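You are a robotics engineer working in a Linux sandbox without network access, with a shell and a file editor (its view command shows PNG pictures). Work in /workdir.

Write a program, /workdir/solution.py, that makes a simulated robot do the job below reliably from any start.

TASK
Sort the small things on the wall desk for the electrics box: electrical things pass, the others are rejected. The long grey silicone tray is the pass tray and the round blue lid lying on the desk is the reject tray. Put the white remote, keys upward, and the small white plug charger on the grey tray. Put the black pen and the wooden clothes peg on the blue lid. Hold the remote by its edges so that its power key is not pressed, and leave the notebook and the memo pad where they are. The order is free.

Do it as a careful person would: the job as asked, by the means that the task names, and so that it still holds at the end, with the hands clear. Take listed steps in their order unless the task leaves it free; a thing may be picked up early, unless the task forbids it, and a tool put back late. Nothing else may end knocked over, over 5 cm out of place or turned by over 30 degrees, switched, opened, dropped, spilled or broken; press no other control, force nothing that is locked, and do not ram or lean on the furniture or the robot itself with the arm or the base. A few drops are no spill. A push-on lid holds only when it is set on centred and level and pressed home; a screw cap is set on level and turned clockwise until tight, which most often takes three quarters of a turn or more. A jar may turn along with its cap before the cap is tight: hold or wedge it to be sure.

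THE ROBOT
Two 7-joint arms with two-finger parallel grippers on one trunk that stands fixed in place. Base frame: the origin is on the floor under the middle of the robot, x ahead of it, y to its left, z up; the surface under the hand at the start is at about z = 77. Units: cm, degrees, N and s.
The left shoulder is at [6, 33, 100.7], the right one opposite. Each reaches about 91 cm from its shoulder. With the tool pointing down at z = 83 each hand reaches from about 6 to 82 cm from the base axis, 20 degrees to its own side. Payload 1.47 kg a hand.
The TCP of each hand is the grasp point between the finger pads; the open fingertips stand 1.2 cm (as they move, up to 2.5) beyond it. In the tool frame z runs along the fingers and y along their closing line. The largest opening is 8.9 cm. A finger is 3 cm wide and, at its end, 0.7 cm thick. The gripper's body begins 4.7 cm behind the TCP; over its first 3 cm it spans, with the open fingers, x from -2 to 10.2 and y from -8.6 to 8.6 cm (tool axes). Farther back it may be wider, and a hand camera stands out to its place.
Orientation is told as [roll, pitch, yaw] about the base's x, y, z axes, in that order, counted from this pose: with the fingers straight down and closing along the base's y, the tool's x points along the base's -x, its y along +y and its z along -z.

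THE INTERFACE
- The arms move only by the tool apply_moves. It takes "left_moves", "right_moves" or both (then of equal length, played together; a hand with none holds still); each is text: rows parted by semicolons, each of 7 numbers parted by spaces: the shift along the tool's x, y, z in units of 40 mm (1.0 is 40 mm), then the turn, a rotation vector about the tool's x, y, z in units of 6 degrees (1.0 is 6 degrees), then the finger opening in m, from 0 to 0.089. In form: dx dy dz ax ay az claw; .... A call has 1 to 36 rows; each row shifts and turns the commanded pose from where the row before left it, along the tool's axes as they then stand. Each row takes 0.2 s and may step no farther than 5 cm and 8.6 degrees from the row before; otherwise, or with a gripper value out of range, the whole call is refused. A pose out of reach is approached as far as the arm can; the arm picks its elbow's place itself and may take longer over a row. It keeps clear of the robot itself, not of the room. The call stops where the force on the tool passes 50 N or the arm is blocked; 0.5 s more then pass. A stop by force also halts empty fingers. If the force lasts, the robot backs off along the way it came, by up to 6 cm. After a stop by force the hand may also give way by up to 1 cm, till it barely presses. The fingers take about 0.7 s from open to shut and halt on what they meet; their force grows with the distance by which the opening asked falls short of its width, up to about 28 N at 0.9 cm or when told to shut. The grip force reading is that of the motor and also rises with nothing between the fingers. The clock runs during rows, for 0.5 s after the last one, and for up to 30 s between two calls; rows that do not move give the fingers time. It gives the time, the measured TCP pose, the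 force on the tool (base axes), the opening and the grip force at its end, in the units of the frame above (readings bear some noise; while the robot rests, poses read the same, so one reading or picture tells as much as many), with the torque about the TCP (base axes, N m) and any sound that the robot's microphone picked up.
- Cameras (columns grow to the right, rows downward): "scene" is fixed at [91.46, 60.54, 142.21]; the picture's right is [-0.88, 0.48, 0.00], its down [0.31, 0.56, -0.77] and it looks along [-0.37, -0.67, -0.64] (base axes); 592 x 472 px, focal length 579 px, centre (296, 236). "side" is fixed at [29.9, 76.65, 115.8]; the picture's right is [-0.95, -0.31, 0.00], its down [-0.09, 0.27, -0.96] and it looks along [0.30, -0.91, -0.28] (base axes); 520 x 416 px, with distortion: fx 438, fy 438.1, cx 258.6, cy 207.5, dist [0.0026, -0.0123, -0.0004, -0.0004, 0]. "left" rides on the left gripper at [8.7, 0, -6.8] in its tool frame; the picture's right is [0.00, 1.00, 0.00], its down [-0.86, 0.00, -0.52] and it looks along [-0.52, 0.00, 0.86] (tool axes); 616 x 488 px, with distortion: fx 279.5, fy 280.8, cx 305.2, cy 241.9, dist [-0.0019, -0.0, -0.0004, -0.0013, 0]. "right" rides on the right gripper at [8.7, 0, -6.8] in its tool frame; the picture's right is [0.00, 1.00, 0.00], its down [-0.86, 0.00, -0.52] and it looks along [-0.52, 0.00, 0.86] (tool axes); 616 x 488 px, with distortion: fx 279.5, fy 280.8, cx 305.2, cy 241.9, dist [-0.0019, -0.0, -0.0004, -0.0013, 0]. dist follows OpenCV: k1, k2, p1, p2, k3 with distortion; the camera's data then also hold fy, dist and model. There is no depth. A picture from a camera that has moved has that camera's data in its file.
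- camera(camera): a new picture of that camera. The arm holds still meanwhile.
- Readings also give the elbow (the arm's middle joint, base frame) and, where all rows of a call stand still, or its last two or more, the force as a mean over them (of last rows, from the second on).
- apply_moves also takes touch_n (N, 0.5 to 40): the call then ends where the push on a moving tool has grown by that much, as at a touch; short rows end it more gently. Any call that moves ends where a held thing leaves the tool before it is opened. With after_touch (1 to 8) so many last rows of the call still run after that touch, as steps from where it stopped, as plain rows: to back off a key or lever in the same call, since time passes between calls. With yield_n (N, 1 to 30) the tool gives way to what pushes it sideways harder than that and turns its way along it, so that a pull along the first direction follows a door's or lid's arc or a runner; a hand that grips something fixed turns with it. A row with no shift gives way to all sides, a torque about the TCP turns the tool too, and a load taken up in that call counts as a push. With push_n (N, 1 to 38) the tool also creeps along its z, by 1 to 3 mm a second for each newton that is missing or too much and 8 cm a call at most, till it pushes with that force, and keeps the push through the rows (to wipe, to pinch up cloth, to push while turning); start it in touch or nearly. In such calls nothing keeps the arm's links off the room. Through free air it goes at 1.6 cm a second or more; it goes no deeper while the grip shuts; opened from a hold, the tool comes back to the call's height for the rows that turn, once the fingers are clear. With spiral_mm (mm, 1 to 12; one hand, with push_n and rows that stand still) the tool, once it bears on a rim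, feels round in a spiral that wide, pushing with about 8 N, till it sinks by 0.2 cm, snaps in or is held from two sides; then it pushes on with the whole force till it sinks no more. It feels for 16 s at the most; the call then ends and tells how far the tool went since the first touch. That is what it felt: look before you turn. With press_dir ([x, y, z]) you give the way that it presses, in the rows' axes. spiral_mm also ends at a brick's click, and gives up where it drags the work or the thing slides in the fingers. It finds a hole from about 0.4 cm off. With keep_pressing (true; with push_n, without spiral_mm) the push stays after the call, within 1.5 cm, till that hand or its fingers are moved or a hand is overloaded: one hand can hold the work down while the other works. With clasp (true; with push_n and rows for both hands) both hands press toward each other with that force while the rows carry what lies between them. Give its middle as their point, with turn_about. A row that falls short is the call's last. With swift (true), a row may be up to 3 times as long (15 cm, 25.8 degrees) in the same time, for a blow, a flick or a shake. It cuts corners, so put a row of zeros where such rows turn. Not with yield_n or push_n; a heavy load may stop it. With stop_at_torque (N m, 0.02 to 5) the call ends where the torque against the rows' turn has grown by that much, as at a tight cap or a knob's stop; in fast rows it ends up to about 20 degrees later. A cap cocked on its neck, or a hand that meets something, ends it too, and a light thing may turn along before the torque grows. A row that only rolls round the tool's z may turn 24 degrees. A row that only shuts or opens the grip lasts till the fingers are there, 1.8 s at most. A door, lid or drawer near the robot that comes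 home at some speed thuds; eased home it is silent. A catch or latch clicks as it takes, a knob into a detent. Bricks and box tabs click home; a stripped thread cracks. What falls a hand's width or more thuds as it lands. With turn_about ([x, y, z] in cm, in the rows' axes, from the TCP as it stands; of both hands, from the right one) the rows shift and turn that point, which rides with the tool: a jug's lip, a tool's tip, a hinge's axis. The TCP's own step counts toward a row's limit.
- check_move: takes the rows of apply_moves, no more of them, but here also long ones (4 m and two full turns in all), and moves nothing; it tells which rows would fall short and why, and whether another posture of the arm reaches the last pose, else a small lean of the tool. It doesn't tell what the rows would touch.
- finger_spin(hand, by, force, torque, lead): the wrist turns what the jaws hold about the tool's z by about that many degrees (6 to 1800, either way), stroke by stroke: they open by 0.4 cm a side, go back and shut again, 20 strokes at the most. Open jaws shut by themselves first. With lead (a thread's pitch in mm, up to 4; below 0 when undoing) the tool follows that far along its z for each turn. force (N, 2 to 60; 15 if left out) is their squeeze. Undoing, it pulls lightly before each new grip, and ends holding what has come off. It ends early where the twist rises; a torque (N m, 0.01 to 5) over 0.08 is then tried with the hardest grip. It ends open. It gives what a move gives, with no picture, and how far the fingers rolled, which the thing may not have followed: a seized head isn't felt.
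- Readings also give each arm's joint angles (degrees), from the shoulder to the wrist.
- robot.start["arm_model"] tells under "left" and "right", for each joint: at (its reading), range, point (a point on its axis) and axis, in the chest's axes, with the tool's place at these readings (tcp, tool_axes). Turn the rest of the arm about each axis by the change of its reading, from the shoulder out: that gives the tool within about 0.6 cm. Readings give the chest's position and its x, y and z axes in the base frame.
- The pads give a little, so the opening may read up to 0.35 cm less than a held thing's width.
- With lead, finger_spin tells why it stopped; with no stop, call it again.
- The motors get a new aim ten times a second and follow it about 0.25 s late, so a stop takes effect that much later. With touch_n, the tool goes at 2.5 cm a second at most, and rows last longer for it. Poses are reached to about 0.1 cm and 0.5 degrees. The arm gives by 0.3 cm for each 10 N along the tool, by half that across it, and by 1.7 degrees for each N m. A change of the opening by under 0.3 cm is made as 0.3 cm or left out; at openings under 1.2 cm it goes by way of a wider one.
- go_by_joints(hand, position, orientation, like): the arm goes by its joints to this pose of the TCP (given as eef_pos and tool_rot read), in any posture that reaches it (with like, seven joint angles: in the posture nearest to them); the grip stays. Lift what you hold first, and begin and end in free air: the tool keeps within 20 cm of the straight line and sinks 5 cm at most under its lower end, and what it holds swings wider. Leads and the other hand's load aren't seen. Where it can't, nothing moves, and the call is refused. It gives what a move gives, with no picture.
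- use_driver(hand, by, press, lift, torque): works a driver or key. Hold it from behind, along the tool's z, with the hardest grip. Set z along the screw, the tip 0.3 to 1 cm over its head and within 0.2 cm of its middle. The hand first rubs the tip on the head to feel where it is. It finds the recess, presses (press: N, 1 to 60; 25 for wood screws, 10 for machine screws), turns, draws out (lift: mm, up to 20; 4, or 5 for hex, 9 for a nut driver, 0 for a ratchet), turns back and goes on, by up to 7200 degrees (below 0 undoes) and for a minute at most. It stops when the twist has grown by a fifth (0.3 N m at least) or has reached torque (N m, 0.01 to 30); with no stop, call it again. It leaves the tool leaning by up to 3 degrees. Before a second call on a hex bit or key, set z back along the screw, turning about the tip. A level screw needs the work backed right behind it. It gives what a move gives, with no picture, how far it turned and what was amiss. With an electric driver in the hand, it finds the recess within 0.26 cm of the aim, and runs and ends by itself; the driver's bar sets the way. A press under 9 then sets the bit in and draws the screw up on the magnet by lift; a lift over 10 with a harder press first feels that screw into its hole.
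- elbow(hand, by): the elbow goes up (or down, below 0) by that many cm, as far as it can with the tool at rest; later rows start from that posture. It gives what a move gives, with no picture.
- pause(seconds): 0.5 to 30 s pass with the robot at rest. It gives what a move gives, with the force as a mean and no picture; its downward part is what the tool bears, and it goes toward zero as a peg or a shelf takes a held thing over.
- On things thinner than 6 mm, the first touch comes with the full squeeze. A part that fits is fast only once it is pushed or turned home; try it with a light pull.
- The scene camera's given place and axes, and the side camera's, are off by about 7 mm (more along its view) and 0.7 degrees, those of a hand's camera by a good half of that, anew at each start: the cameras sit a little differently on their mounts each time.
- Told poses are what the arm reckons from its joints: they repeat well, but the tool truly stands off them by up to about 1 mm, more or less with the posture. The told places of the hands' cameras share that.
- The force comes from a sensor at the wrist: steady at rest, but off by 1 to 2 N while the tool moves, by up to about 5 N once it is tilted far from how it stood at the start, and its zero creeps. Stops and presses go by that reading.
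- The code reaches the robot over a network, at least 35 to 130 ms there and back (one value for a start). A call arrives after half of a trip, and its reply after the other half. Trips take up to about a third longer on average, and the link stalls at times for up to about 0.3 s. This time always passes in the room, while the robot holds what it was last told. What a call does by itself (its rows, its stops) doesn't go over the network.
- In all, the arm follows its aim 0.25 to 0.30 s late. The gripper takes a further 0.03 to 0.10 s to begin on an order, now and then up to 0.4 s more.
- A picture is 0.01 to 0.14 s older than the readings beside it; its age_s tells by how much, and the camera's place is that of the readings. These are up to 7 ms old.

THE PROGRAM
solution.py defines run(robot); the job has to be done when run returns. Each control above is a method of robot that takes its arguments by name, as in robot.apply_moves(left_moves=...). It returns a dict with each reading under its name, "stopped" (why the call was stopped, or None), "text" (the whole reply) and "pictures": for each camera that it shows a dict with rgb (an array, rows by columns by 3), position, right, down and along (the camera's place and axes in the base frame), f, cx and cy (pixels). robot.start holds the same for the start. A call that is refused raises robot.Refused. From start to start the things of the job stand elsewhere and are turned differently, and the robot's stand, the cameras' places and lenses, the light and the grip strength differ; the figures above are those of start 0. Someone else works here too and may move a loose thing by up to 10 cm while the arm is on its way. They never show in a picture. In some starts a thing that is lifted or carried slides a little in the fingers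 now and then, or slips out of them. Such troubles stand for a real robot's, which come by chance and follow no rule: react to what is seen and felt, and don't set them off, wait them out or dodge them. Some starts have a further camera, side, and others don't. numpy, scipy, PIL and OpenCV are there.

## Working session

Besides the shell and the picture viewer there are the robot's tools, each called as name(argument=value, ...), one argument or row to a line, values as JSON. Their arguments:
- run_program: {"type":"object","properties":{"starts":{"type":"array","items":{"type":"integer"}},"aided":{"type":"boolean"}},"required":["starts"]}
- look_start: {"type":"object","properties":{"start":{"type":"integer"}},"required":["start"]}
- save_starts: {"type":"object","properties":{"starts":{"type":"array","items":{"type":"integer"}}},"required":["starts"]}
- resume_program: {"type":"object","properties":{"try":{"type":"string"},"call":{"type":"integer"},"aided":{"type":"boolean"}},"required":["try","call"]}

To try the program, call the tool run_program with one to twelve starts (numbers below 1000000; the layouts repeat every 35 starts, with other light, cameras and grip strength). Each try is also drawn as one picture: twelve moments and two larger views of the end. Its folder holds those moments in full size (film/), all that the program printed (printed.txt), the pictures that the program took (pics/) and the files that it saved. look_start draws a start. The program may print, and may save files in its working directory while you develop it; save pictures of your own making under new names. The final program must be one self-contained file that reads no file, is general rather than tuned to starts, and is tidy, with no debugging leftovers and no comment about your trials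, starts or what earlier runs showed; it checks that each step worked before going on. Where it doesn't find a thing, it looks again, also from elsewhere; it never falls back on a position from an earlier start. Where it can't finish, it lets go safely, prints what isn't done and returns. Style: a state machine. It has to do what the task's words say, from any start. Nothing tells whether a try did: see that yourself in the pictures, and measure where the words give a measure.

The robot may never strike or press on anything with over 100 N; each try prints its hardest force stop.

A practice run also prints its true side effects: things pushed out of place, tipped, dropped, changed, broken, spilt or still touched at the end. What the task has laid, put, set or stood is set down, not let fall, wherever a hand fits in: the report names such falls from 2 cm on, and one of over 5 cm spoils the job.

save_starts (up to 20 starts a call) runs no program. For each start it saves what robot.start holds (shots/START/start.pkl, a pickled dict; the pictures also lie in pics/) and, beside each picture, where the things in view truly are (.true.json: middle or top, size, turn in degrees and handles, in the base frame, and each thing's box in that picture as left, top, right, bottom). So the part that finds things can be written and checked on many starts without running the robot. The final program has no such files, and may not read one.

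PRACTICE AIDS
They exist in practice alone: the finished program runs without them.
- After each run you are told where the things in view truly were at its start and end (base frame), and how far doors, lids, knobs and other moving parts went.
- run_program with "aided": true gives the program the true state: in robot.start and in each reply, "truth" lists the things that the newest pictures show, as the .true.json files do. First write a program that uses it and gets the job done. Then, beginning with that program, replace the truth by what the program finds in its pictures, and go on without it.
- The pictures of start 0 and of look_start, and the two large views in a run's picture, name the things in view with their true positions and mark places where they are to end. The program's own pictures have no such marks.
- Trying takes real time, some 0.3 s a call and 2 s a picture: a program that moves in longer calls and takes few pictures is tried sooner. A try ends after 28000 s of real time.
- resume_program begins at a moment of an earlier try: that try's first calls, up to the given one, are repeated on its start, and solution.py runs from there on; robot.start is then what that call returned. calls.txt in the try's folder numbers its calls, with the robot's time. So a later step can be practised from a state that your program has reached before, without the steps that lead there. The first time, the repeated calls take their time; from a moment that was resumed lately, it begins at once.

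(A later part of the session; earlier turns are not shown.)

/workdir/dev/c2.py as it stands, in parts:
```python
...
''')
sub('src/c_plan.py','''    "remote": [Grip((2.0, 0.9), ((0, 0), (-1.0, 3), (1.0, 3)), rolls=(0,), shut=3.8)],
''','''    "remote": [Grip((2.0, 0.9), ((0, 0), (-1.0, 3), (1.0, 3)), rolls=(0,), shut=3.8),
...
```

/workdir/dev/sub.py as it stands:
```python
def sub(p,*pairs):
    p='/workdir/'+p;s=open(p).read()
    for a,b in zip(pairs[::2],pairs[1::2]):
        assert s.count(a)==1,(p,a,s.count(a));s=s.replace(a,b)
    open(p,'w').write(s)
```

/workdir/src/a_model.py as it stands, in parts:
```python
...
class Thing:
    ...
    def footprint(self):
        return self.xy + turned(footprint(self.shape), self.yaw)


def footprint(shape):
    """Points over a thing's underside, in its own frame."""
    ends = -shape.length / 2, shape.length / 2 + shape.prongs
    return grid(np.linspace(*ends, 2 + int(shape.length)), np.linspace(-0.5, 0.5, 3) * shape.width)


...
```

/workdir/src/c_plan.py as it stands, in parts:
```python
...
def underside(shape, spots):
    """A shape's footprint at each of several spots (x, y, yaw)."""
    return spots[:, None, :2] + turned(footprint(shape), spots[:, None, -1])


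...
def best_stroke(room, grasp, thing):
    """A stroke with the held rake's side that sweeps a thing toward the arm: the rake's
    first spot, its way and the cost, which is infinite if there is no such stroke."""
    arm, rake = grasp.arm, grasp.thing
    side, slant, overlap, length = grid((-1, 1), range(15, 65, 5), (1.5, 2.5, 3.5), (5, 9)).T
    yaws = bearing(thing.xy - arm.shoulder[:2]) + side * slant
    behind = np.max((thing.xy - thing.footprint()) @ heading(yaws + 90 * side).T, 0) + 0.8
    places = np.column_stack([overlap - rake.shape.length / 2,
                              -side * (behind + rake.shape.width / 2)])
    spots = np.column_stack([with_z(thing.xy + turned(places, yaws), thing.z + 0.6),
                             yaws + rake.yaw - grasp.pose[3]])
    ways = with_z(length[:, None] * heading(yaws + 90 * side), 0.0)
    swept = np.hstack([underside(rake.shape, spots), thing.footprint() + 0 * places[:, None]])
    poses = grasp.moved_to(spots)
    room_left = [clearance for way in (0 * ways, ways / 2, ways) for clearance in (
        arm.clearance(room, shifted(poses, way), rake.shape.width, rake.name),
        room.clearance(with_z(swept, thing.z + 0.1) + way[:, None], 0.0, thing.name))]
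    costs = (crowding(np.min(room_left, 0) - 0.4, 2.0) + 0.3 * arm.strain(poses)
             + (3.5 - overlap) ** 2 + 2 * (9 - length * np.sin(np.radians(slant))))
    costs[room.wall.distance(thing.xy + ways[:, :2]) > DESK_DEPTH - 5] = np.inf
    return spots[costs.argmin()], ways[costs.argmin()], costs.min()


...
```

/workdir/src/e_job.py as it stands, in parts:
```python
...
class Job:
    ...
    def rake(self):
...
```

```bash
cd /workdir; cat src/b_vision.py; cat build.sh; cat dev/drops.py; cat dev/sm.sh
```

```text
# ---------------------------------------------------------------- seeing

COLOUR_AXES = np.float32([[1 / 3, 1 / 3, 1 / 3], [-1, 0, 1], [-0.5, 1, -0.5]])
MOUNT_SHIFTS = grid(span(1.2, 0.1), span(1.2, 0.1), span(2.2, 0.2))
HOUSING_SLOPE = 0.72          # from there down a hand's camera sees its own housing
SIDE_PROBES = 8
COARSEST = 0.4                # the largest pixel on the desk that is of any use
FINE_ENOUGH = 0.25            # and the largest by which things are told apart
FARTHEST_MOVE = 12.0          # a thing that has left its place is first looked for so near


def pick(image, columns, rows):
    return cv2.remap(image, np.ascontiguousarray(columns), np.ascontiguousarray(rows),
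                     cv2.INTER_LINEAR, borderValue=(np.nan,) * 4)


def average(values, unseen=0.0):
    """The mean along the last axis, with a stand-in for what can't be seen."""
    return np.nan_to_num(values, nan=unseen).mean(-1)


class View:
    """A picture in log colours; what can't be seen in it is not a number."""

    def __init__(self, picture):
        self.lens = np.array([[picture["f"], 0, picture["cx"]],
                              [0, picture.get("fy", picture["f"]), picture["cy"]], [0, 0, 1]])
        self.axes = np.array([picture["right"], picture["down"], picture["along"]])
        self.position = np.array(picture["position"], float)
        self.desk_colour = None
        rgb = cv2.undistort(picture["rgb"], self.lens, np.array(picture.get("dist", [0.0] * 5)))
        rgb = cv2.GaussianBlur(rgb.astype(np.float32), (0, 0), 1.0)
        self.logs = np.log(rgb + 8) @ COLOUR_AXES.T
        self.glare = rgb.min(-1) > 245
        self.logs[:2] = self.logs[-2:] = self.logs[:, :2] = self.logs[:, -2:] = np.nan

    def pixels(self, points):
        image = (points - self.position) @ (self.lens @ self.axes).T
        return (image[..., :2] / np.maximum(image[..., 2:], 0.5)).astype(np.float32)

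    def hide(self, points):
        """Blanks out the convex body with these corners."""
        points = points[(points - self.position) @ self.axes[2] > 0.5]
        if len(points):
            mask = np.zeros(self.logs.shape[:2], np.uint8)
            cv2.fillConvexPoly(mask, cv2.convexHull(self.pixels(points).astype(np.int32)), 1)
            self.logs[cv2.dilate(mask, np.ones((7, 7))) > 0] = np.nan

    def colours(self, points):
        pixels = self.pixels(points).reshape(-1, points.shape[-2], 2)
        return pick(self.logs, pixels[..., 0], pixels[..., 1]).reshape(points.shape)

    def grain(self, xy):
        """The size of a pixel at those points on the desk."""
        way = with_z(xy, DESK_Z) - self.position
        return np.sum(way ** 2, -1) / np.abs(way[..., 2]) / self.lens[0, 0]

    def desk_points(self, wall, step):
        """The points of a grid over the desk that show well."""
        xy = self.position[:2] + grid(span(75, step), span(75, step))
        height, width = self.logs.shape[:2]
        columns, rows = np.clip(self.pixels(with_z(xy, DESK_Z + 1)), 0, [width - 1, height - 1]).T
        keep = np.isfinite(self.logs[rows.astype(int), columns.astype(int), 0])
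        if wall:
            keep &= np.abs(wall.distance(xy) - DESK_DEPTH / 2) < DESK_DEPTH / 2
        return xy[keep & (self.grain(xy) < COARSEST)]


class Mount:
    """Learns from the outlines of its own fingers how a hand's camera truly sits."""

    def __init__(self):
        self.evidence = -0.01 * np.sum((MOUNT_SHIFTS * [1, 1, 0.5]) ** 2, 1)

    def view(self, picture, pose, gap):
        """The picture from the camera's true place, with the fingers blanked out."""
        view = View(picture)
        tip = np.array([0, gap / 2, finger_reach(gap)])
        outline = tip + [(1.5, 0.8, -1.5), (1.5, 0.7, 0), (1.5, 0, 0), (-1.5, 0, 0), (-1.5, 0, -3)]
        links = np.vstack([tip + grid((-1.6, 1.6), (0.3, 2.3), (-3.4,)),
                           grid((-1.6, 1.6), (0.5, 7.0), (-6.5,))])
        finger = finger_points(gap)
        mirrors = np.array([[1, 1, 1], [1, -1, 1]])
        if gap > 5.5:
            for mirror in mirrors:
                self.weigh(view, carried(outline * mirror, pose))
        view.position += MOUNT_SHIFTS[self.evidence.argmax()] @ view.axes
        for mirror, part in itertools.product(mirrors, (finger[finger[:, 1] > 0], links)):
            view.hide(carried(part * mirror, pose))
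        view.logs[int(view.lens[1, 2] + HOUSING_SLOPE * view.lens[1, 1]):] = np.nan
        return view

    def weigh(self, view, corners):
        for start, end in zip(corners, corners[1:]):
            along = view.pixels(end) - view.pixels(start)
            across = along[::-1] * np.float32([2, -2]) / np.linalg.norm(along)
            edge = np.linspace(start, end, 7)[1:-1] - (MOUNT_SHIFTS @ view.axes)[:, None]
            one, other = (pick(view.logs, *np.moveaxis(view.pixels(edge) + step, -1, 0))
                          for step in (across, -across))
            change = np.linalg.norm((one - other) * [3, 1.2, 1.4], axis=-1)
            self.evidence += average(np.tanh(change))


@dataclass(frozen=True)
class Sighting:
    thing: Thing
    outline: float            # how clear the part of its outline is that shows
    faintest: float           # the same for its least clear side
    marks: float
    shown: float              # the share of its outline that shows
    whole: bool               # some of each side shows

    @property
    def merit(self):
        return self.outline + 0.3 * self.faintest + 0.5 * self.marks + 0.2 * self.shown

    @property
    def clear(self):
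        """Whether all that shows of its outline is as it should be."""
        outline, faintest, _ = self.thing.shape.looks.needs
        return self.outline > outline and self.faintest > faintest

    @property
    def sure(self):
        return self.merit > 1.23 and self.marks >= 2 * self.thing.shape.looks.needs[2]

    def convinces(self, expected):
        """Less is asked of a thing that is seen where it was expected."""
        looks = self.thing.shape.looks
        if expected:
            outline, marks = looks.hints
            return self.shown > 0.55 and self.outline > outline and self.marks >= marks
        return self.clear and self.whole and self.shown > 0.7 and self.marks >= looks.needs[2]


class Finder:
    """Fits one shape to one view.  A place is x, y, z and yaw."""

    def __init__(self, view, room, name, shape):
        self.view, self.room, self.name, self.shape = view, room, name, shape
        self.reach = float(np.clip(0.25 * shape.width, 0.55, 1.4))
        self.round = 2 * shape.corner >= shape.width
        self.turn = 0.0 if self.round else np.degrees(2 / np.hypot(shape.length, shape.width))
        self.outline = self.rim()
        looks, off = shape.looks, np.zeros_like(view.logs)
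        if view.desk_colour is not None:
            off = view.logs - np.float32(view.desk_colour + looks.tint)
        likeness = 1 / (1 + (0.5 * np.sum((off / np.float32(looks.leeway)) ** 2, -1)) ** 2)
        contrast = view.logs @ np.float32(looks.contrast) - looks.hue * np.abs(off[..., 1])
        self.image = np.dstack([contrast, likeness, view.logs[..., 0],
                                np.where(view.glare, np.float32(np.nan), contrast)])

    def sample(self, places, points):
        """Contrast, likeness, brightness and contrast out of glare at points of the
        shape, for each place."""
        lens = self.view.lens @ self.view.axes
        along = heading(places[:, 3])
        columns = [along @ lens[:, :2].T, along @ [lens[:, 1], -lens[:, 0]],
                   np.broadcast_to(lens[:, 2], (len(places), 3)),
                   (places[:, :3] - self.view.position) @ lens.T]
        matrices = np.stack(columns, -1).swapaxes(0, 1).astype(np.float32)
        u, v, w = matrices @ np.vstack([points.T, np.ones(len(points))]).astype(np.float32)
        w = np.maximum(w, 0.5)
        return pick(self.image, u / w, v / w)

    def rim(self):
        """Points round the shape's outline, side by side, and the way out at each."""
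        half = np.array([self.shape.length, self.shape.width]) / 2
        along = np.linspace(-1, 1, 2 * SIDE_PROBES + 1)[1::2]
        box = half * np.vstack([turned(grid([1], along), yaw) for yaw in (0, 90, 180, 270)])
        core = np.clip(box, self.shape.corner - half, half - self.shape.corner)
        outward = (box - core) / np.linalg.norm(box - core, axis=1, keepdims=True)
        return core + self.shape.corner * outward, outward

    def steps(self, places, reach, strictness):
        """How clearly the shape's edge shows at each point of its outline, from -1 to 1.
        With strictness, an edge counts only as far as the colour within is right."""
        shape, (edge, outward) = self.shape, self.outline
        top, outside = shape.height - shape.bevel, edge + reach * outward
        rings = [with_z(outside, top), with_z(outside, shape.bevel)]
        for inset in filter(None, (min(reach, 0.28 * shape.width), shape.looks.skin)):
            core = np.array([shape.length, shape.width]) / 2 - inset
            rings.append(with_z(np.clip(edge - inset * outward, -core, core), top))
        if shape.looks.glossy:
            rings.append(rings[2] * [1, -1, 1])
        high, low, *insides = np.split(self.sample(places, np.vstack(rings)), len(rings), axis=1)
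        camera = turned(self.view.position[:2] - places[:, :2], -places[:, 3])
        facing = camera @ outward.T > np.sum(edge * outward, 1)
        ground = np.where(facing, low[..., 3], high[..., 3])
        return np.max([np.tanh(inside[..., 0] - ground) * (1 - strictness * (1 - inside[..., 1]))
                       for inside in insides], 0)

    def marks(self, places):
        """How clearly the shape's marks show, from 0 to 1, at each place."""
        points = [(x, y, z) for x, z, *across in self.shape.looks.marks for y in across]
        if not points:
            return np.zeros(len(places))
        values = self.sample(places, np.array(points))[..., 2].reshape(len(places), -1, 3)
        return average(np.tanh(np.abs(values[..., 0] - np.median(values, -1)) / 0.3), 0.05)

    def seeds(self, xy):
        """The most promising places on a coarse grid, apart from each other."""
        if not len(xy):
            return []
        count = 1 if self.round else int(180 / (1.3 * self.reach * self.turn))
        points = np.repeat(with_z(xy, self.room.support(self.name, xy)), count, 0)
        places = np.column_stack([points, np.tile(np.arange(count) * 180 / count, len(xy))])
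        scores = [average(self.steps(part, self.reach, 1.0), 0.3)
                  for part in np.array_split(places, len(places) // 4000 + 1)]
        seeds = []
        for place in places[np.argsort(-np.concatenate(scores))[:600]]:
            if len(seeds) < 10 and all(np.linalg.norm(place[:2] - seed[:2]) > 2.5 * self.reach
                                       or abs(wrap(place[3] - seed[3], 180)) > 40
                                       for seed in seeds):
                seeds.append(place)
        return seeds

    def fit(self, place):
        """The sighting at the best place near this one."""
        grain = self.view.grain(place[:2])
        moves = grid(span(1, 0.5), span(1, 0.5), [0], np.unique(self.turn * span(1, 0.5)))
        for step in self.reach * 0.6 ** np.arange(7):
            places = place + step * moves
            steps = self.steps(places, max(step, 2 * grain, 0.2), 0.3)
            place = places[average(steps, 0.55).argmax()]
            place[2] = self.room.support(self.name, place[:2])
        both = place + [[0, 0, 0, 0], [0, 0, 0, 180]]
        marks = self.marks(both)
        place = both[marks.argmax()]
        sides = self.steps(place[None], max(2.5 * grain, 0.35), 0.6).reshape(4, -1)
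        counts, sums = np.isfinite(sides).sum(1), np.nansum(sides, 1)
        shown = max(counts.sum(), 1) / sides.size
        faintest = np.min(sums / np.maximum(counts, 1), where=counts > 2, initial=1.0)
        error = 3 * grain + 4 * (1 - shown) ** 2
        return Sighting(Thing(self.name, self.shape, place[:2], place[2], place[3], error),
                        sums.sum() / sides.size / shown, faintest, marks.max(), shown,
                        counts.min() > 2)


def wall_steps(view, lines, pivot, reach):
    """How clearly the brown desk gives way to the grey wall at points along each of
    the lines (yaw, offset), and the grain there."""
    inward, along = heading(lines[:, :1]), heading(lines[:, :1] + 90)
    xy = lines[:, 1:, None] * inward + (along @ pivot + span(50, 2.5))[..., None] * along
    grain = view.grain(xy)
    reach = np.clip(2.5 * grain, reach, 2.0)[..., None]
    desk, foot, wall = (view.colours(with_z(xy + beyond * inward, DESK_Z))[..., 1]
                        for beyond in (-reach, reach, reach + 3))
    steps = np.tanh((np.minimum(foot, wall) - desk) / 0.25)
    return np.where(grain < 1.0, np.maximum(steps, -0.2), np.nan), grain


def find_tub(view, room):
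    """The tall white tub, by the blue band round its foot, or None."""
    xy = view.desk_points(room.wall, 1.0)
    xy = xy[room.things["lid"].distance(xy) > 0]
    if not len(xy):
        return None
    around = heading(bearing(view.position[:2] - xy)[:, None] + span(50, 10))
    desk, band, low, high = (view.colours(with_z(xy[:, None] + radius * around, DESK_Z + z))[..., 1]
                             for radius, z in ((7.4, 0), (6.2, 1.5), (6.4, 4.2), (6.6, 8)))
    scores = average(np.tanh(np.minimum((band - np.fmax(low, high)) / 0.3, (low - desk) / 0.1)))
    if scores.max() < 0.42:
        return None
    middle = xy[scores > scores.max() - 0.05].mean(0)
    return Thing("tub", TUB, middle, DESK_Z, 0.0, 4 * view.grain(middle))


def corners(thing):
    """Points whose hull holds a thing."""
    shape = thing.shape
    if 2 * shape.corner >= shape.width:
        outline = thing.xy + shape.corner * heading(np.arange(0, 360, 20))
    else:
        outline = thing.footprint()
    return np.vstack([with_z(outline, thing.z), with_z(outline, thing.top)])


class Sight:
    """Keeps the room up to date from the cameras' pictures."""

    def __init__(self, room):
        self.room = room
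        self.samples = {name: np.empty((0, 5)) for name in HANDS}
        self.pivot = self.lines = self.line_evidence = None

    def orient(self, views):
        """Finds the lid and the wall behind it.  Tells whether it has."""
        lids = []
        for view in views:
            finder = Finder(view, self.room, "lid", SHAPES["lid"])
            fits = [finder.fit(place) for place in finder.seeds(view.desk_points(None, 1.8))]
            lids += [fit.thing for fit in fits if fit.outline > 0.8 and fit.shown > 0.55]
        if not lids:
            return False
        lid = min(lids, key=lambda thing: thing.error)
        lines = grid(bearing(lid.xy) + span(90, 2), np.arange(6, DESK_DEPTH - 8))
        lines[:, 1] += heading(lines[:, 0]) @ lid.xy
        votes = [np.nansum(wall_steps(view, lines, lid.xy, 1.5)[0] - 0.35, 1) for view in views]
        evidence = np.maximum(votes, -1.0).sum(0)
        if evidence.max() < 7.0:
            return False
        self.room.things["lid"] = lid
        self.room.wall = Wall(*lines[evidence.argmax()])
        self.pivot = lid.xy
        self.lines = grid(self.room.wall.yaw + span(4, 0.2),
                          self.room.wall.distance(lid.xy) + span(3, 0.1))
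        self.lines[:, 1] += heading(self.lines[:, 0]) @ lid.xy
        self.line_evidence = np.zeros(len(self.lines))
        return True

    def take_bearings(self, camera, view):
        """Refines the wall and the tub, and samples the desk's colour."""
        room = self.room
        steps, grain = wall_steps(view, self.lines, self.pivot, 0.25)
        seen = np.isfinite(steps).mean(0) > 0.9
        self.line_evidence += np.nansum((steps / grain ** 2)[:, seen], 1)
        if self.line_evidence.any():
            room.wall = Wall(*self.lines[self.line_evidence.argmax()])
        tub = find_tub(view, room)
        if tub:
            self.accept(tub)
        if "tub" in room.things:
            view.hide(corners(room.things["tub"]))
        xy = view.desk_points(room.wall, 2.0)
        if len(xy):
            samples = np.hstack([xy, view.colours(with_z(xy, DESK_Z))])
            self.samples[camera] = np.vstack([self.samples[camera], samples])

    def desk_colour(self, camera):
        """The colour of the bare desk in a camera's pictures, or None."""
        samples = self.samples[camera]
        for thing in self.room.things.values():
            samples = samples[thing.distance(samples) > 1.5]
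        return np.nanmedian(samples[:, 2:], 0) if len(samples) > 20 else None

    def study(self, camera, view, names, sought):
        """Tells which of the named things a view shows.  Those that are sought, or
        gone from their place, are looked for all over it."""
        self.take_bearings(camera, view)
        seen = set()
        for name in names:
            view.desk_colour = self.desk_colour(camera)
            shapes = [SHAPES[name]] + (TUMBLED.get(name, []) if name in self.room.fallen else [])
            found = [pair for shape in shapes
                     for pair in self.candidates(view, name, shape, name in sought)]
            if found:
                self.accept(max(found, key=lambda pair: pair[0])[1])
                seen.add(name)
        return seen

    def accept(self, thing):
        known = self.room.things.get(thing.name)
        if (known is None or thing.error < max(1.3 * known.error, 0.45)
                or np.linalg.norm(thing.xy - known.xy) > 1.5 * (thing.error + known.error)):
            self.room.things[thing.name] = thing

    def candidates(self, view, name, shape, sought):
        """Where a thing of this shape may lie, each with its merit."""
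        finder, known = Finder(view, self.room, name, shape), self.room.things.get(name)
        fits, search = [], sought
        if known and known.error < 2 and view.grain(known.xy) < FINE_ENOUGH:
            fit = finder.fit(np.array([*known.xy, known.z, known.yaw]))
            if fit.shown > 0.25:
                fits.append(fit)
                search = not fit.clear or (search and not fit.convinces(True))
        if search:
            xy = view.desk_points(self.room.wall, 1.3 * finder.reach)
            fits += [finder.fit(place) for place in finder.seeds(xy[view.grain(xy) < FINE_ENOUGH])]
        for fit in fits:
            off = np.linalg.norm(fit.thing.xy - known.xy) if known else np.inf
            expected = known is not None and off < known.error + 1.0 and known.error < 2
            within = known is None or off < FARTHEST_MOVE + 2 * known.error
            if within and fit.convinces(expected) and self.plausible(fit, off):
                yield fit.merit + 0.15 * expected, fit.thing

    def plausible(self, fit, off):
        """Rules out the desk's edge, and the parts, edges and shadows of other things."""
        thing = fit.thing
        if self.room.wall.distance(thing.xy) > DESK_DEPTH - 1.2:
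            return False
        axis = thing.xy + span(0.45, 0.09)[:, None] * thing.shape.length * heading(thing.yaw)
        for other in self.room.others(thing.name):
            if other.name not in SUPPORTS and thing.name in GOALS and other.distance(thing.xy) < 0:
                return False
            edge = other.shape.rim / 2
            beside = np.abs(other.distance(axis) + edge) < edge + 0.8 + min(other.error, 1.0)
            if thing.shape.width < 2 and off > 1.5 and beside.mean() > 0.65 and not fit.sure:
                return False
        return True
#!/bin/sh
cd /workdir/src
S="a_model.py b_vision.py c_plan.py d_hand.py e_job.py"
if [ "$1" = final ]; then cat $S > ../solution.py
elif [ "$1" = drops ]; then cat $S ../dev/spy.py ../dev/drops.py > ../solution.py
elif [ "$1" = resume ]; then (cat $S ../dev/spy.py ../dev/resume.py; echo "RESUMED='$2'") > ../solution.py
else cat $S ../dev/spy.py > ../solution.py; fi
cd /tmp && python -c "
import runpy;runpy.run_path('/workdir/solution.py')" && echo built

# dev only: lets each thing fall once in mid-carry, to exercise the recovery
class _DropJob(_Job):
    def __init__(s,robot):
        super().__init__(robot);s.rng=np.random.default_rng(int(robot.start['pictures']['left']['rgb'].sum()));s.dropped=Counter()
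    def travel(s,pose,opening,floor=TRAVEL_Z):
        h=s.hand
        if h.holds and s.dropped[s.transfer.thing.name]<{'pen':2}.get(s.transfer.thing.name,1):
            g=s.transfer;s.dropped[g.thing.name]+=1
            stops=route(s.room,h.arm,h.pose,pose,h.gap,floor,g)
            poses=trace(h.pose,stops,1.5);k=int(s.rng.integers(1,len(poses)+1))
            h.follow(poses[:k]);h.opening=min(h.gap+1.6,8.9);h.follow(poses[[k-1]*2]);h.opening=opening;h.follow(poses[[k-1]*4])
            _log('PRINT forced drop',g.thing.name,k,len(poses),g.thing_at(h.pose,0).xy.round(1))
            raise Trouble('forced drop')
        super().travel(pose,opening,floor)
_Job=_DropJob
#!/bin/sh
# summary of runs: notable lines only
for d in "$@"; do echo "== $d"; grep -nE "PRINT|BAD|MOVED|NO PLAN|reach|left the tool|\*|blocked" $d/dbg.txt | cut -c1-270; done
```

```bash
cd /workdir/dev; python - <<'E'
import os
os.chdir('/workdir')
import sys; sys.path.insert(0,'dev')
from sub import sub
sub('src/c_plan.py',"""    swept = np.hstack([underside(rake.shape, spots), thing.footprint() + 0 * places[:, None]])
""","""    swept = np.hstack([underside(rake.shape, spots), [thing.footprint()] * len(spots)])
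""")
E
cd /workdir; sh build.sh resume 005_start6; cat dev/resume.py
```

```text
built

# dev only: a resumed run gets the first run's start data, and fresh readings
_run=run
def run(robot):
    import os
    first=_pk.load(open('/workdir/runs/'+RESUMED+'/log.pkl','rb'))[0][2]
    now=robot.pause(seconds=0.5);pics={}
    for c in first['pictures']: pics.update(robot.camera(camera=c)['pictures'])
    robot.start={**first,**now,'pictures':pics,'arm_model':first['arm_model']}
    _run(robot)
_init=Job.__init__
def _i2(s,robot):
    _init(s,robot);s.placed=set(PLACED)
Job.__init__=_i2
PLACED=('pen','peg','remote')
```

resume_program(
  try="005_start6",
  call=55,
  aided=true,
)

```text
start 6: the program ran to its end; ended at 421 s after 129 calls; force stops 0; side effects: none; picture: runs/024_start6/film.png
truly, at the start (base frame, cm): air conditioner remote middle [56.6, 26.6, 79.1], turned -45.0 degrees; silicone iron rest middle [43.3, 5.2, 77.6], turned 45.0 degrees; pen middle [63.9, 26.3, 78.7], turned -55.0 degrees; blue tub lid middle [69.9, 5.5, 77.5], turned -45.0 degrees; clothes peg middle [58.4, -15.5, 77.5], turned -66.0 degrees; plug charger middle [91.1, 37.6, 78.2], turned 125.0 degrees; power key middle [56.2, 26.3, 80.2], slid to -0.0 (shut 0.0, open 0.2); notebook middle [60.2, 22.9, 77.6], turned -51.0 degrees; memo pad middle [56.6, 14.6, 78.6], turned -69.0 degrees; peg jaw middle [59.3, -15.7, 77.5], turned to -0.0 degrees (shut 0.0, open 15.0); right desk drawer middle [55.6, 17.1, 68.0], slid to 0.0 (shut 0.0, open 28.0)
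truly, at the end (base frame, cm): air conditioner remote middle [45.7, 3.4, 78.5], turned -145.0 degrees; silicone iron rest middle [43.3, 5.2, 77.6], turned 45.0 degrees; pen middle [69.9, 5.5, 78.4], turned -60.0 degrees; blue tub lid middle [69.9, 5.5, 77.5], turned -45.0 degrees; clothes peg middle [68.1, 8.9, 78.4], turned -141.0 degrees; plug charger middle [37.7, 12.3, 78.8], turned 45.0 degrees; power key middle [45.4, 3.8, 79.6], slid to -0.0 (shut 0.0, open 0.2); memo pad middle [56.6, 14.6, 78.6], turned -69.0 degrees; notebook middle [60.2, 22.9, 77.6], turned -51.0 degrees; peg jaw middle [68.2, 8.0, 78.4], turned to -0.0 degrees (shut 0.0, open 15.0); right desk drawer middle [55.6, 17.1, 68.0], slid to 0.0 (shut 0.0, open 28.0)
truly, parts that move: power key slides from 0 (shut) to 2 (open) mm: -0 at the start, -0 to -0 on the way, -0 at the end; peg jaw turns from 0 (shut) to 15 (open) degrees: -0 at the start, -0 to -0 on the way, -0 at the end; right desk drawer slides from 0 (shut) to 280 (open) mm: 0 at the start, 0 to 0 on the way, 0 at the end; left desk drawer slides from 0 (shut) to 280 (open) mm: 0 at the start, 0 to 0 on the way, 0 at the end
Trouble in RAKE: the left hand was stopped in row 36 (left hand): the held thing left the tool
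Trouble in CARRY: the left hand was stopped in row 19 (left hand): the held thing left the tool
Trouble in GRASP: the charger is not where it was
```

```bash
cd /workdir; sh dev/sm.sh runs/024_start6; cut -c1-170 runs/024_start6/dbg.txt | grep -vE "^  (seen|saw)" | head -150
```

```text
== runs/024_start6
4:   . 2 134.9 left elbow [49.5, 12.68, 100.75] [-0.1, 0.0, 155.0] F [0.7, 0.3, -0.4] gap 8.88 q [109, 10, -88, 109, 10, 71, -8] e [9, 26, 130] left hand out of reach, approached as far as the arm can: row 1 
15:   . 10 156.2 left elbow [45.23, 16.93, 100.67] [0.2, 39.6, 154.8] F [0.2, 0.0, -0.1] gap 8.88 q [7, -34, 18, 157, 32, 19, -27] e [-6, 33, 128] left hand out of reach, approached as far as the arm can: row 1 
27:   . 19 182.3 left 36 [85.04, 29.76, 83.95] [0.2, 44.9, -168.2] F [0.3, 0.3, -0.3] gap 3.8 q [-139, -72, 123, 73, 78, 22, -22] e [30, 17, 107] STOP stopped in row 36 (left hand): the held thing left the tool; the commanded pose is now the
28:PRINT Trouble in RAKE: the left hand was stopped in row 36 (left hand): the held thing left the tool
33:  look 23 left remote MOVED(2.0)(0.2 0.0 1) charger(-0.2 -0.1 1) | sought | cpu 0.3
39:   . 25 192.6 left elbow [49.48, 12.79, 100.73] [0.0, -0.1, 155.0] F [0.3, 0.7, -0.1] gap 8.88 q [-71, -12, 90, 109, 12, 71, -10] e [9, 26, 129] left hand out of reach, approached as far as the arm can: row 1 
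96:  look 71 left charger MOVED(3.5)(-0.3 -0.0 1) tub(0.9 -0.2 0) | sought | cpu 0.2
112:   . 81 324.6 left elbow [45.23, 16.95, 100.7] [0.4, 40.2, 155.0] F [0.3, -0.2, -0.3] gap 8.88 q [-113, 20, 147, 129, 150, -30, -152] e [6, 39, 130] left hand out of reach, approached as far as the arm can: row 1 
125:   . 91 350.4 left 36 [67.79, 38.0, 84.82] [-7.9, 44.5, 114.1] F [0.5, 0.2, -0.2] gap 0.0 q [112, -53, -118, 109, -2, 28, -85] e [20, 54, 116] STOP stopped in row 19 (left hand): the held thing left the tool; the commanded pose is now the
126:PRINT Trouble in CARRY: the left hand was stopped in row 19 (left hand): the held thing left the tool
133:   . 96 358.7 left elbow [49.5, 12.66, 100.65] [0.0, 0.2, 154.9] F [0.3, -0.3, 0.2] gap 8.84 q [107, 5, -85, 110, 5, 70, -4] e [10, 29, 130] left hand out of reach, approached as far as the arm can: row 1 
136:  look 99 left notebook=(0.1 -0.2 1) memo=(0.1 -0.7 0) charger MOVED(4.1)(-0.3 -0.1 -0) | sought | cpu 0.4
145:  look 103 left charger MOVED(1.6)(-0.2 -1.0 -169) BAD | sought | cpu 0.2
146:PRINT Trouble in GRASP: the charger is not where it was
149:  look 105 left charger MOVED(1.6)(-0.4 0.1 -1) | sought | cpu 0.4
ORIENT
SURVEY
   . 1 133.6 left 16 [49.52, 12.66, 100.77] [-0.2, 0.0, 155.0] F [0.2, -0.1, -0.1] gap 8.88 q [106, 28, -95, 108, 28, 76, -22] e [7, 19, 127] 
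   . 2 134.9 left elbow [49.5, 12.68, 100.75] [-0.1, 0.0, 155.0] F [0.7, 0.3, -0.4] gap 8.88 q [109, 10, -88, 109, 10, 71, -8] e [9, 26, 130] left hand out of reach, appr
   . 3 137.5 left go_by_joints [49.46, 12.7, 100.79] [-0.2, -0.1, 155.2] F [0.4, 0.0, 0.0] gap 8.88 q [34, 1, -9, 109, 0, 70, 0] e [11, 31, 130] 
   . 4 139.6 left 7 [53.67, 13.7, 103.53] [0.0, 20.2, 164.8] F [-0.1, 0.1, -0.2] gap 8.88 q [32, -8, -8, 121, -5, 47, 11] e [7, 33, 130] 
  look 5 left lid(0.2 0.2 0) tray(-0.1 -0.4 -0) notebook(0.1 -0.2 1) memo(0.1 -0.7 0) remote(0.4 0.4 -1) pen(-0.5 0.2 -0) peg(-0.2 0.2 -0) | sought charger | cpu 1.5
   . 6 144.5 left 14 [73.88, 36.06, 102.41] [0.1, 29.8, -179.8] F [0.3, 0.0, -0.3] gap 8.88 q [13, 20, -19, 94, 13, 37, -11] e [21, 31, 126] 
  look 7 left lid=(0.2 0.2 0) charger(-0.1 -0.2 -0) pen=(-0.5 0.2 -0) peg=(-0.2 0.2 -0) tub | sought | cpu 0.3
CHOOSE
  plan charger RAKE left [37.6, 11.4, 80.4, -45.9, 45.0, 0.0] open 6.8 w 4.8 foot 77.6 cost 35.2 spot [45.8, 3.3, 77.6, 664.9] cpu 2.3
APPROACH
   . 8 152.4 left 19 [34.6, 14.52, 84.62] [-0.1, 45.2, 134.1] F [0.4, 0.0, 0.0] gap 6.8 q [19, -23, 19, 168, 134, 16, -136] e [-1, 34, 130] 
   . 9 155.1 left 9 [45.24, 16.94, 100.71] [0.2, 39.7, 154.8] F [0.2, 0.2, -0.3] gap 8.88 q [-1, -36, 26, 156, 43, 22, -35] e [-7, 30, 127] 
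   . 10 156.2 left elbow [45.23, 16.93, 100.67] [0.2, 39.6, 154.8] F [0.2, 0.0, -0.1] gap 8.88 q [7, -34, 18, 157, 32, 19, -27] e [-6, 33, 128] left hand out of reach, ap
   . 11 159.4 left 9 [34.83, 14.38, 84.58] [-0.5, 45.2, 133.8] F [0.0, -0.1, 0.0] gap 6.8 q [12, -24, 27, 168, 133, 18, -133] e [-2, 32, 129] 
  look 12 left tray=(-0.1 -0.4 -0) memo=(0.1 -0.7 0) remote(0.0 0.1 0) | sought | cpu 0.2
  plan charger RAKE left [37.1, 11.4, 80.4, -44.9, 45.0, 0.0] open 6.8 w 4.8 foot 77.6 cost 34.2 spot [45.8, 3.3, 77.6, 664.9] cpu 2.6
GRASP
   . 13 163.9 left 4 [35.27, 13.3, 83.01] [0.5, 45.0, 135.5] F [0.3, 0.2, 0.1] gap 6.8 q [6, -18, 33, 165, 141, 19, -141] e [1, 31, 130] 
  look 14 left remote(0.1 0.0 -0) | sought | cpu 0.2
   . 15 169.2 left 35 [37.03, 11.38, 80.0] [-0.1, 44.7, 135.1] F [0.2, 0.0, -0.2] gap 6.8 q [-3, -4, 38, 158, 155, 21, -162] e [8, 30, 130] STOP stopped in row 22 (left h
   . 16 170.1 left 1 [37.06, 11.52, 80.37] [-0.4, 45.2, 134.9] F [0.4, -0.1, 0.1] gap 6.8 q [-2, -5, 38, 158, 155, 21, -161] e [8, 30, 130] 
   . 17 172.0 left 4 [37.04, 11.5, 80.4] [-0.5, 45.1, 134.7] F [0.5, 0.0, -0.1] gap 4.81 q [-2, -5, 38, 158, 155, 21, -161] e [8, 30, 130] 
RAKE
   . 18 173.8 left 5 [37.05, 11.5, 84.11] [-0.5, 45.1, 134.8] F [0.5, 0.2, -1.2] gap 4.81 q [5, -15, 35, 160, 142, 16, -142] e [2, 30, 130] 
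   . 19 182.3 left 36 [85.04, 29.76, 83.95] [0.2, 44.9, -168.2] F [0.3, 0.3, -0.3] gap 3.8 q [-139, -72, 123, 73, 78, 22, -22] e [30, 17, 107] STOP stopped in row 36 (lef
PRINT Trouble in RAKE: the left hand was stopped in row 36 (left hand): the held thing left the tool
RECOVER
   . 20 183.4 left 2 [85.06, 29.79, 85.97] [0.3, 44.9, -168.1] F [0.0, 0.2, -0.4] gap 3.8 q [-138, -71, 121, 74, 77, 24, -21] e [30, 17, 108] 
   . 21 185.3 left 4 [85.07, 29.8, 85.98] [0.3, 45.0, -168.1] F [0.3, 0.2, -0.5] gap 6.8 q [-138, -71, 121, 74, 77, 24, -21] e [30, 17, 108] 
   . 22 186.4 left 2 [84.07, 29.53, 87.03] [0.3, 45.0, -168.1] F [0.4, -0.2, -0.3] gap 6.8 q [-136, -68, 121, 78, 77, 24, -22] e [29, 17, 109] 
  look 23 left remote MOVED(2.0)(0.2 0.0 1) charger(-0.2 -0.1 1) | sought | cpu 0.3
SURVEY
CHOOSE
  plan remote CARRY left [88.7, 29.9, 79.8, 9.7, 35.0, 0.0] open 6.8 w 4.8 foot 77.0 cost 2.5 spot [43.7, 5.4, 77.6, 314.9] cpu 0.2
APPROACH
   . 24 191.3 left 17 [49.46, 12.77, 100.72] [0.0, 0.0, 155.0] F [0.4, -0.2, 0.0] gap 8.88 q [-75, -32, 83, 108, 33, 78, -25] e [7, 17, 126] 
   . 25 192.6 left elbow [49.48, 12.79, 100.73] [0.0, -0.1, 155.0] F [0.3, 0.7, -0.1] gap 8.88 q [-71, -12, 90, 109, 12, 71, -10] e [9, 26, 129] left hand out of reach, a
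   . 26 195.3 left go_by_joints [49.47, 12.77, 100.69] [0.0, 0.1, 154.9] F [0.3, 0.1, -0.2] gap 8.88 q [5, 0, 20, 110, 0, 70, 0] e [11, 31, 130] 
   . 27 199.8 left 17 [85.23, 29.43, 84.73] [-0.1, 34.9, -170.2] F [0.6, -0.1, -0.5] gap 6.8 q [6, 54, -3, 71, -14, 22, 26] e [33, 31, 114] 
  look 28 left remote(0.2 -0.0 1) charger(-0.2 0.0 -1) | sought | cpu 0.2
  plan remote CARRY left [88.7, 29.8, 79.8, 9.9, 35.0, 0.0] open 6.8 w 4.8 foot 77.0 cost 2.5 spot [43.7, 5.4, 77.6, 314.9] cpu 0.1
GRASP
   . 29 201.8 left 4 [86.91, 29.52, 82.39] [-0.1, 34.9, -170.2] F [0.2, 0.1, -0.3] gap 6.8 q [5, 60, -3, 63, -14, 24, 25] e [34, 31, 111] 
  look 30 left remote(0.2 -0.0 1) | sought | cpu 0.1
   . 31 207.2 left 26 [88.74, 29.85, 79.47] [0.0, 34.9, -170.2] F [0.1, 0.3, 0.8] gap 6.8 q [4, 69, -2, 51, -13, 27, 24] e [35, 31, 106] STOP stopped in row 23 (left hand
   . 32 208.1 left 1 [88.61, 29.84, 79.87] [0.2, 35.2, -170.0] F [0.5, 0.2, -0.2] gap 6.8 q [4, 68, -2, 52, -13, 26, 24] e [35, 31, 107] 
   . 33 210.0 left 4 [88.61, 29.85, 79.9] [0.1, 35.2, -170.1] F [0.6, 0.2, -0.3] gap 4.81 q [4, 68, -2, 52, -13, 26, 24] e [35, 31, 107] 
CARRY
   . 34 211.9 left 6 [88.65, 29.79, 84.09] [0.2, 35.2, -170.0] F [0.4, 0.0, -1.0] gap 4.81 q [4, 64, -2, 53, -13, 29, 23] e [34, 31, 109] 
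   . 35 219.8 left 36 [43.45, 5.63, 84.17] [0.0, 34.9, 135.1] F [0.1, 0.2, -1.1] gap 4.81 q [-11, 6, 36, 154, -33, -14, 14] e [14, 31, 129] 
   . 36 220.8 left 2 [43.31, 5.73, 84.18] [-0.1, 34.9, 134.5] F [0.2, 0.2, -1.1] gap 4.81 q [-13, 6, 38, 154, -36, -14, 16] e [14, 31, 129] 
  look 37 left  | sought | cpu 0.2
PLACE
   . 38 222.3 left 2 [43.42, 5.75, 84.15] [0.0, 34.8, 135.1] F [0.2, 0.0, -0.9] gap 4.81 q [-11, 6, 37, 154, -34, -14, 15] e [14, 31, 129] 
   . 39 227.7 left 36 [43.28, 5.71, 80.51] [-0.2, 35.3, 134.9] F [0.1, 0.1, -0.9] gap 4.81 q [8, 13, 23, 156, -11, -23, -5] e [17, 29, 128] STOP stopped in row 24 (left h
   . 40 229.4 left 4 [43.28, 5.71, 80.51] [-0.2, 35.3, 134.9] F [0.3, 0.0, -0.1] gap 6.8 q [8, 13, 23, 156, -11, -23, -5] e [17, 29, 128] 
   . 41 231.3 left 5 [40.86, 8.2, 85.4] [0.2, 35.2, 134.9] F [-0.6, -0.4, -0.7] gap 6.8 q [-17, -1, 34, 155, -69, -17, 45] e [11, 31, 130] 
  look 42 left remote(0.2 -0.1 -1) | sought | cpu 0.3
SURVEY
CHOOSE
  plan charger RAKE left [39.5, 9.5, 80.4, -45.7, 45.0, 0.0] open 6.8 w 4.8 foot 77.6 cost 31.3 spot [45.8, 3.3, 77.6, 664.9] cpu 2.3
APPROACH
   . 43 235.9 left 6 [36.53, 12.52, 84.64] [0.0, 45.0, 134.2] F [0.2, -0.1, -0.2] gap 6.8 q [-23, -1, 37, 176, -36, -41, 5] e [10, 31, 130] 
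  look 44 left tray=(-0.1 -0.4 -0) memo=(0.1 -0.7 0) remote(0.1 -0.0 -0) | sought | cpu 0.3
  plan charger RAKE left [39.5, 9.6, 80.4, -45.4, 45.0, 0.0] open 6.8 w 4.8 foot 77.6 cost 31.4 spot [45.8, 3.3, 77.6, 664.9] cpu 2.3
GRASP
   . 45 240.1 left 4 [37.68, 11.49, 83.01] [0.0, 45.0, 134.7] F [0.2, 0.0, -0.2] gap 6.8 q [-19, 8, 39, 174, -21, -43, -6] e [15, 32, 129] 
  look 46 left remote(0.1 -0.0 -0) | sought | cpu 0.2
   . 47 245.5 left 35 [39.47, 9.72, 80.04] [0.0, 45.0, 134.7] F [0.2, 0.1, 0.4] gap 6.85 q [-10, 21, 36, 168, -8, -47, -18] e [21, 33, 126] STOP stopped in row 22 (left h
   . 48 246.3 left 1 [39.43, 9.63, 80.45] [0.0, 45.0, 134.7] F [0.2, -0.1, -0.1] gap 6.8 q [-10, 20, 36, 168, -8, -46, -17] e [20, 32, 127] 
   . 49 248.0 left 4 [39.42, 9.64, 80.46] [0.0, 45.0, 134.7] F [0.1, 0.1, -0.4] gap 4.81 q [-11, 20, 36, 168, -8, -46, -17] e [20, 32, 127] 
RAKE
   . 50 249.8 left 5 [39.48, 9.67, 84.07] [-0.1, 44.9, 134.7] F [0.3, -0.1, -1.2] gap 4.81 q [-18, 6, 41, 170, -22, -38, -2] e [14, 32, 129] 
   . 51 257.7 left 36 [87.64, 30.2, 84.07] [0.1, 45.1, -165.2] F [0.2, 0.1, -0.6] gap 4.81 q [26, 65, -35, 68, 30, 13, 9] e [33, 23, 109] 
   . 52 259.3 left 5 [91.67, 32.1, 84.02] [0.1, 44.7, -160.1] F [0.1, 0.0, -1.1] gap 4.81 q [18, 78, -41, 41, 27, 27, 22] e [35, 27, 103] 
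  look 53 left charger=(-0.2 0.0 -1) | sought | cpu 0.2
   . 54 262.4 left 10 [91.79, 32.08, 80.58] [0.0, 45.9, -159.7] F [0.7, 0.2, 1.3] gap 4.81 q [18, 83, -42, 38, 26, 24, 26] e [35, 28, 100] 
   . 55 267.4 left 22 [89.51, 38.14, 83.95] [-0.3, 44.2, -160.3] F [0.2, -0.2, -1.2] gap 4.81 q [18, 71, -37, 57, 32, 19, 10] e [35, 27, 107] 
  look 56 left charger(-0.3 -0.1 -1) | sought | cpu 0.2
   . 57 269.8 left 6 [90.9, 37.99, 84.05] [-0.1, 44.9, -150.8] F [0.2, 0.1, -1.1] gap 4.81 q [18, 79, -48, 42, 28, 30, 30] e [35, 28, 103] 
  look 58 left charger=(-0.3 -0.1 -1) | sought | cpu 0.2
   . 59 272.8 left 10 [90.97, 38.06, 80.56] [0.1, 45.6, -150.3] F [-0.1, 0.2, 1.4] gap 4.81 q [16, 84, -48, 40, 28, 28, 33] e [35, 28, 100] 
   . 60 277.9 left 22 [87.73, 43.47, 83.91] [0.1, 44.6, -150.3] F [0.4, 0.1, -1.1] gap 4.81 q [19, 70, -42, 62, 30, 19, 19] e [34, 27, 107] 
  look 61 left charger(-0.3 -0.1 -2) | sought | cpu 0.2
   . 62 280.2 left 6 [89.59, 44.37, 84.03] [0.1, 44.8, -141.0] F [0.3, -0.1, -1.2] gap 4.81 q [15, 80, -51, 43, 27, 33, 37] e [36, 29, 103] 
  look 63 left charger=(-0.3 -0.1 -2) | sought | cpu 0.2
   . 64 283.4 left 10 [89.79, 44.35, 80.59] [-0.2, 45.2, -140.9] F [-0.1, 0.0, 1.7] gap 4.81 q [13, 85, -52, 38, 26, 33, 41] e [36, 31, 100] 
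   . 65 288.5 left 22 [85.64, 49.16, 83.9] [-0.3, 44.8, -141.0] F [0.4, -0.2, -1.1] gap 4.81 q [20, 71, -49, 65, 32, 22, 26] e [35, 27, 107] 
  look 66 left charger(-0.4 -0.1 -2) | sought | cpu 0.2
   . 67 293.2 left 18 [80.79, 69.74, 83.95] [0.2, 45.3, 168.7] F [0.6, -0.2, -1.2] gap 4.81 q [-37, 71, 14, 43, 31, 38, -67] e [30, 50, 106] 
  look 68 left charger(-0.2 -0.2 -1) tub(0.2 -0.8 0) | sought | cpu 0.2
   . 69 295.8 left 10 [80.75, 69.71, 81.12] [-0.1, 45.4, 168.4] F [0.1, -0.5, -1.0] gap 4.81 q [-37, 74, 15, 42, 31, 36, -69] e [30, 50, 104] STOP stopped in row 8 (left 
   . 70 300.7 left 21 [79.32, 63.57, 84.17] [0.3, 44.7, 168.7] F [0.3, -0.1, -1.1] gap 4.81 q [-37, 57, 18, 69, 35, 26, -71] e [29, 48, 112] 
  look 71 left charger MOVED(3.5)(-0.3 -0.0 1) tub(0.9 -0.2 0) | sought | cpu 0.2
CARRY
   . 72 309.0 left 36 [50.57, 20.44, 85.06] [0.3, 44.6, 134.5] F [0.1, 0.1, -1.4] gap 4.81 q [-72, 18, 88, 143, 102, 7, -136] e [14, 40, 128] 
   . 73 312.1 left 12 [42.49, 8.0, 84.05] [-0.2, 45.3, 124.7] F [0.0, -0.1, -1.0] gap 4.81 q [-68, 3, 102, 147, 126, 16, -144] e [11, 32, 130] 
  look 74 left lid=(0.2 0.2 0) | sought | cpu 0.2
PLACE
   . 75 313.7 left 2 [42.54, 8.04, 84.11] [0.3, 44.9, 125.5] F [0.2, -0.1, -0.9] gap 4.81 q [-68, 3, 102, 147, 125, 15, -143] e [11, 32, 130] 
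   . 76 316.4 left 36 [42.46, 8.07, 81.47] [-0.4, 45.7, 124.4] F [0.4, -0.6, -0.3] gap 4.81 q [-71, -13, 104, 150, 127, 31, -138] e [8, 24, 129] STOP stopped in row 10 (l
   . 77 318.2 left 4 [42.45, 8.07, 81.49] [-0.3, 44.8, 124.5] F [-0.1, 0.0, -0.1] gap 6.8 q [-71, -13, 105, 149, 126, 30, -136] e [8, 24, 129] 
   . 78 319.9 left 5 [40.04, 11.52, 85.74] [-0.3, 44.8, 124.5] F [0.0, 0.0, -0.1] gap 6.8 q [-86, 20, 117, 151, 131, 3, -160] e [11, 41, 129] 
  look 79 left tray=(-0.1 -0.4 -0) remote(-0.0 -0.0 -1) pen=(-0.5 0.2 -0) | sought | cpu 0.4
SURVEY
CHOOSE
  plan charger CARRY left [87.2, 54.8, 80.1, -11.0, 45.0, 5.0] open 4.7 w 3.6 foot 77.0 cost 6.4 spot [37.3, 11.8, 77.6, 404.9] cpu 0.5
APPROACH
   . 80 323.5 left 9 [45.23, 16.96, 100.72] [0.4, 40.2, 155.0] F [0.1, 0.0, -0.4] gap 8.88 q [-102, 23, 140, 131, 139, -32, -142] e [8, 41, 129] 
   . 81 324.6 left elbow [45.23, 16.95, 100.7] [0.4, 40.2, 155.0] F [0.3, -0.2, -0.3] gap 8.88 q [-113, 20, 147, 129, 150, -30, -152] e [6, 39, 130] left hand out of reac
   . 82 328.8 left go_by_joints [45.22, 16.94, 100.68] [0.2, 40.3, 154.8] F [0.1, 0.0, 0.0] gap 8.88 q [23, -34, -1, 159, 6, 15, -8] e [-5, 38, 128] 
   . 83 334.3 left 22 [82.91, 55.27, 84.12] [-6.7, 44.8, 164.1] F [0.4, -0.2, -0.2] gap 4.72 q [145, -58, -154, 74, 11, 12, -51] e [30, 47, 112] 
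  look 84 left charger(-0.3 0.0 -0) tub(0.3 -0.8 0) | sought | cpu 0.2
  plan charger CARRY left [87.2, 54.7, 80.1, -12.0, 45.0, 5.0] open 4.7 w 3.6 foot 77.0 cost 4.9 spot [37.3, 11.8, 77.6, 404.9] cpu 0.5
GRASP
   . 85 336.6 left 4 [84.12, 55.05, 83.19] [-7.5, 44.8, 163.1] F [0.3, -0.1, -0.3] gap 4.72 q [147, -61, -155, 70, 10, 12, -51] e [31, 46, 111] 
  look 86 left charger(-0.3 0.0 1) tub(0.6 -0.8 0) | sought | cpu 0.1
   . 87 341.7 left 28 [87.22, 54.73, 79.98] [-6.4, 44.6, 163.3] F [0.5, -0.2, 1.0] gap 4.72 q [150, -73, -153, 52, 1, 18, -46] e [33, 46, 105] STOP stopped in row 21 (lef
   . 88 342.6 left 1 [87.17, 54.74, 80.12] [-7.2, 44.6, 162.7] F [0.2, -0.2, -0.1] gap 4.72 q [150, -73, -154, 53, 1, 18, -46] e [33, 46, 105] 
   . 89 344.3 left 4 [87.17, 54.76, 80.14] [-7.2, 44.6, 162.8] F [-0.1, -0.3, -0.1] gap 3.72 q [150, -73, -154, 53, 1, 18, -46] e [33, 46, 105] 
CARRY
   . 90 346.2 left 6 [87.15, 54.62, 84.89] [-7.1, 44.6, 162.8] F [0.1, -0.1, -0.8] gap 3.72 q [149, -67, -154, 56, 0, 20, -43] e [32, 46, 108] 
   . 91 350.4 left 36 [67.79, 38.0, 84.82] [-7.9, 44.5, 114.1] F [0.5, 0.2, -0.2] gap 0.0 q [112, -53, -118, 109, -2, 28, -85] e [20, 54, 116] STOP stopped in row 19 (lef
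PRINT Trouble in CARRY: the left hand was stopped in row 19 (left hand): the held thing left the tool
RECOVER
   . 92 351.5 left 2 [67.79, 38.02, 86.84] [-7.7, 44.5, 114.2] F [0.3, -0.2, -0.2] gap 0.0 q [111, -51, -116, 108, -2, 30, -83] e [19, 54, 117] 
   . 93 353.4 left 4 [67.8, 38.02, 86.84] [-7.7, 44.5, 114.2] F [0.0, -0.2, -0.3] gap 4.64 q [111, -51, -116, 108, -2, 30, -83] e [19, 54, 117] 
  look 94 left  | sought charger | cpu 0.4
SURVEY
   . 95 357.6 left 15 [49.48, 12.68, 100.65] [0.0, 0.2, 155.0] F [0.1, 0.1, 0.0] gap 8.84 q [110, 13, -90, 110, 13, 71, -10] e [9, 25, 129] 
   . 96 358.7 left elbow [49.5, 12.66, 100.65] [0.0, 0.2, 154.9] F [0.3, -0.3, 0.2] gap 8.84 q [107, 5, -85, 110, 5, 70, -4] e [10, 29, 130] left hand out of reach, appro
   . 97 361.3 left go_by_joints [49.49, 12.63, 100.64] [0.3, 0.1, 154.8] F [0.0, -0.4, -0.2] gap 8.84 q [47, 1, -22, 110, 1, 70, 0] e [11, 30, 130] 
   . 98 364.6 left 13 [63.93, 37.68, 93.76] [-0.1, 20.2, -179.9] F [0.1, -0.4, 0.0] gap 8.84 q [26, 12, -32, 116, 14, 34, -15] e [17, 31, 128] 
  look 99 left notebook=(0.1 -0.2 1) memo=(0.1 -0.7 0) charger MOVED(4.1)(-0.3 -0.1 -0) | sought | cpu 0.4
CHOOSE
  plan charger CARRY left [70.4, 41.0, 79.5, -59.4, 0.0, 0.0] open 4.7 w 3.6 foot 77.0 cost 2.5 spot [37.3, 11.8, 77.6, 584.9] cpu 1.5
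APPROACH
   . 100 370.4 left 13 [70.4, 40.97, 85.54] [-0.1, -0.1, 120.6] F [0.2, -0.3, 0.1] gap 4.64 q [7, 43, -20, 76, 15, 64, -75] e [30, 32, 119] 
  look 101 left charger(-0.3 0.1 -2) | sought | cpu 0.3
  plan charger CARRY left [70.2, 40.8, 79.5, -60.7, 0.0, 0.0] open 4.7 w 3.6 foot 77.0 cost 1.0 spot [37.3, 11.8, 77.6, 584.9] cpu 0.9
GRASP
   . 102 373.2 left 4 [70.24, 40.89, 82.58] [-0.2, -0.1, 119.6] F [0.2, -0.1, -0.1] gap 4.64 q [7, 45, -20, 78, 16, 60, -76] e [30, 32, 118] 
  look 103 left charger MOVED(1.6)(-0.2 -1.0 -169) BAD | sought | cpu 0.2
PRINT Trouble in GRASP: the charger is not where it was
RECOVER
   . 104 375.0 left 4 [70.22, 40.86, 87.02] [-0.2, -0.1, 119.6] F [0.0, -0.2, 0.0] gap 4.64 q [7, 42, -20, 76, 14, 65, -75] e [29, 32, 119] 
  look 105 left charger MOVED(1.6)(-0.4 0.1 -1) | sought | cpu 0.4
SURVEY
```

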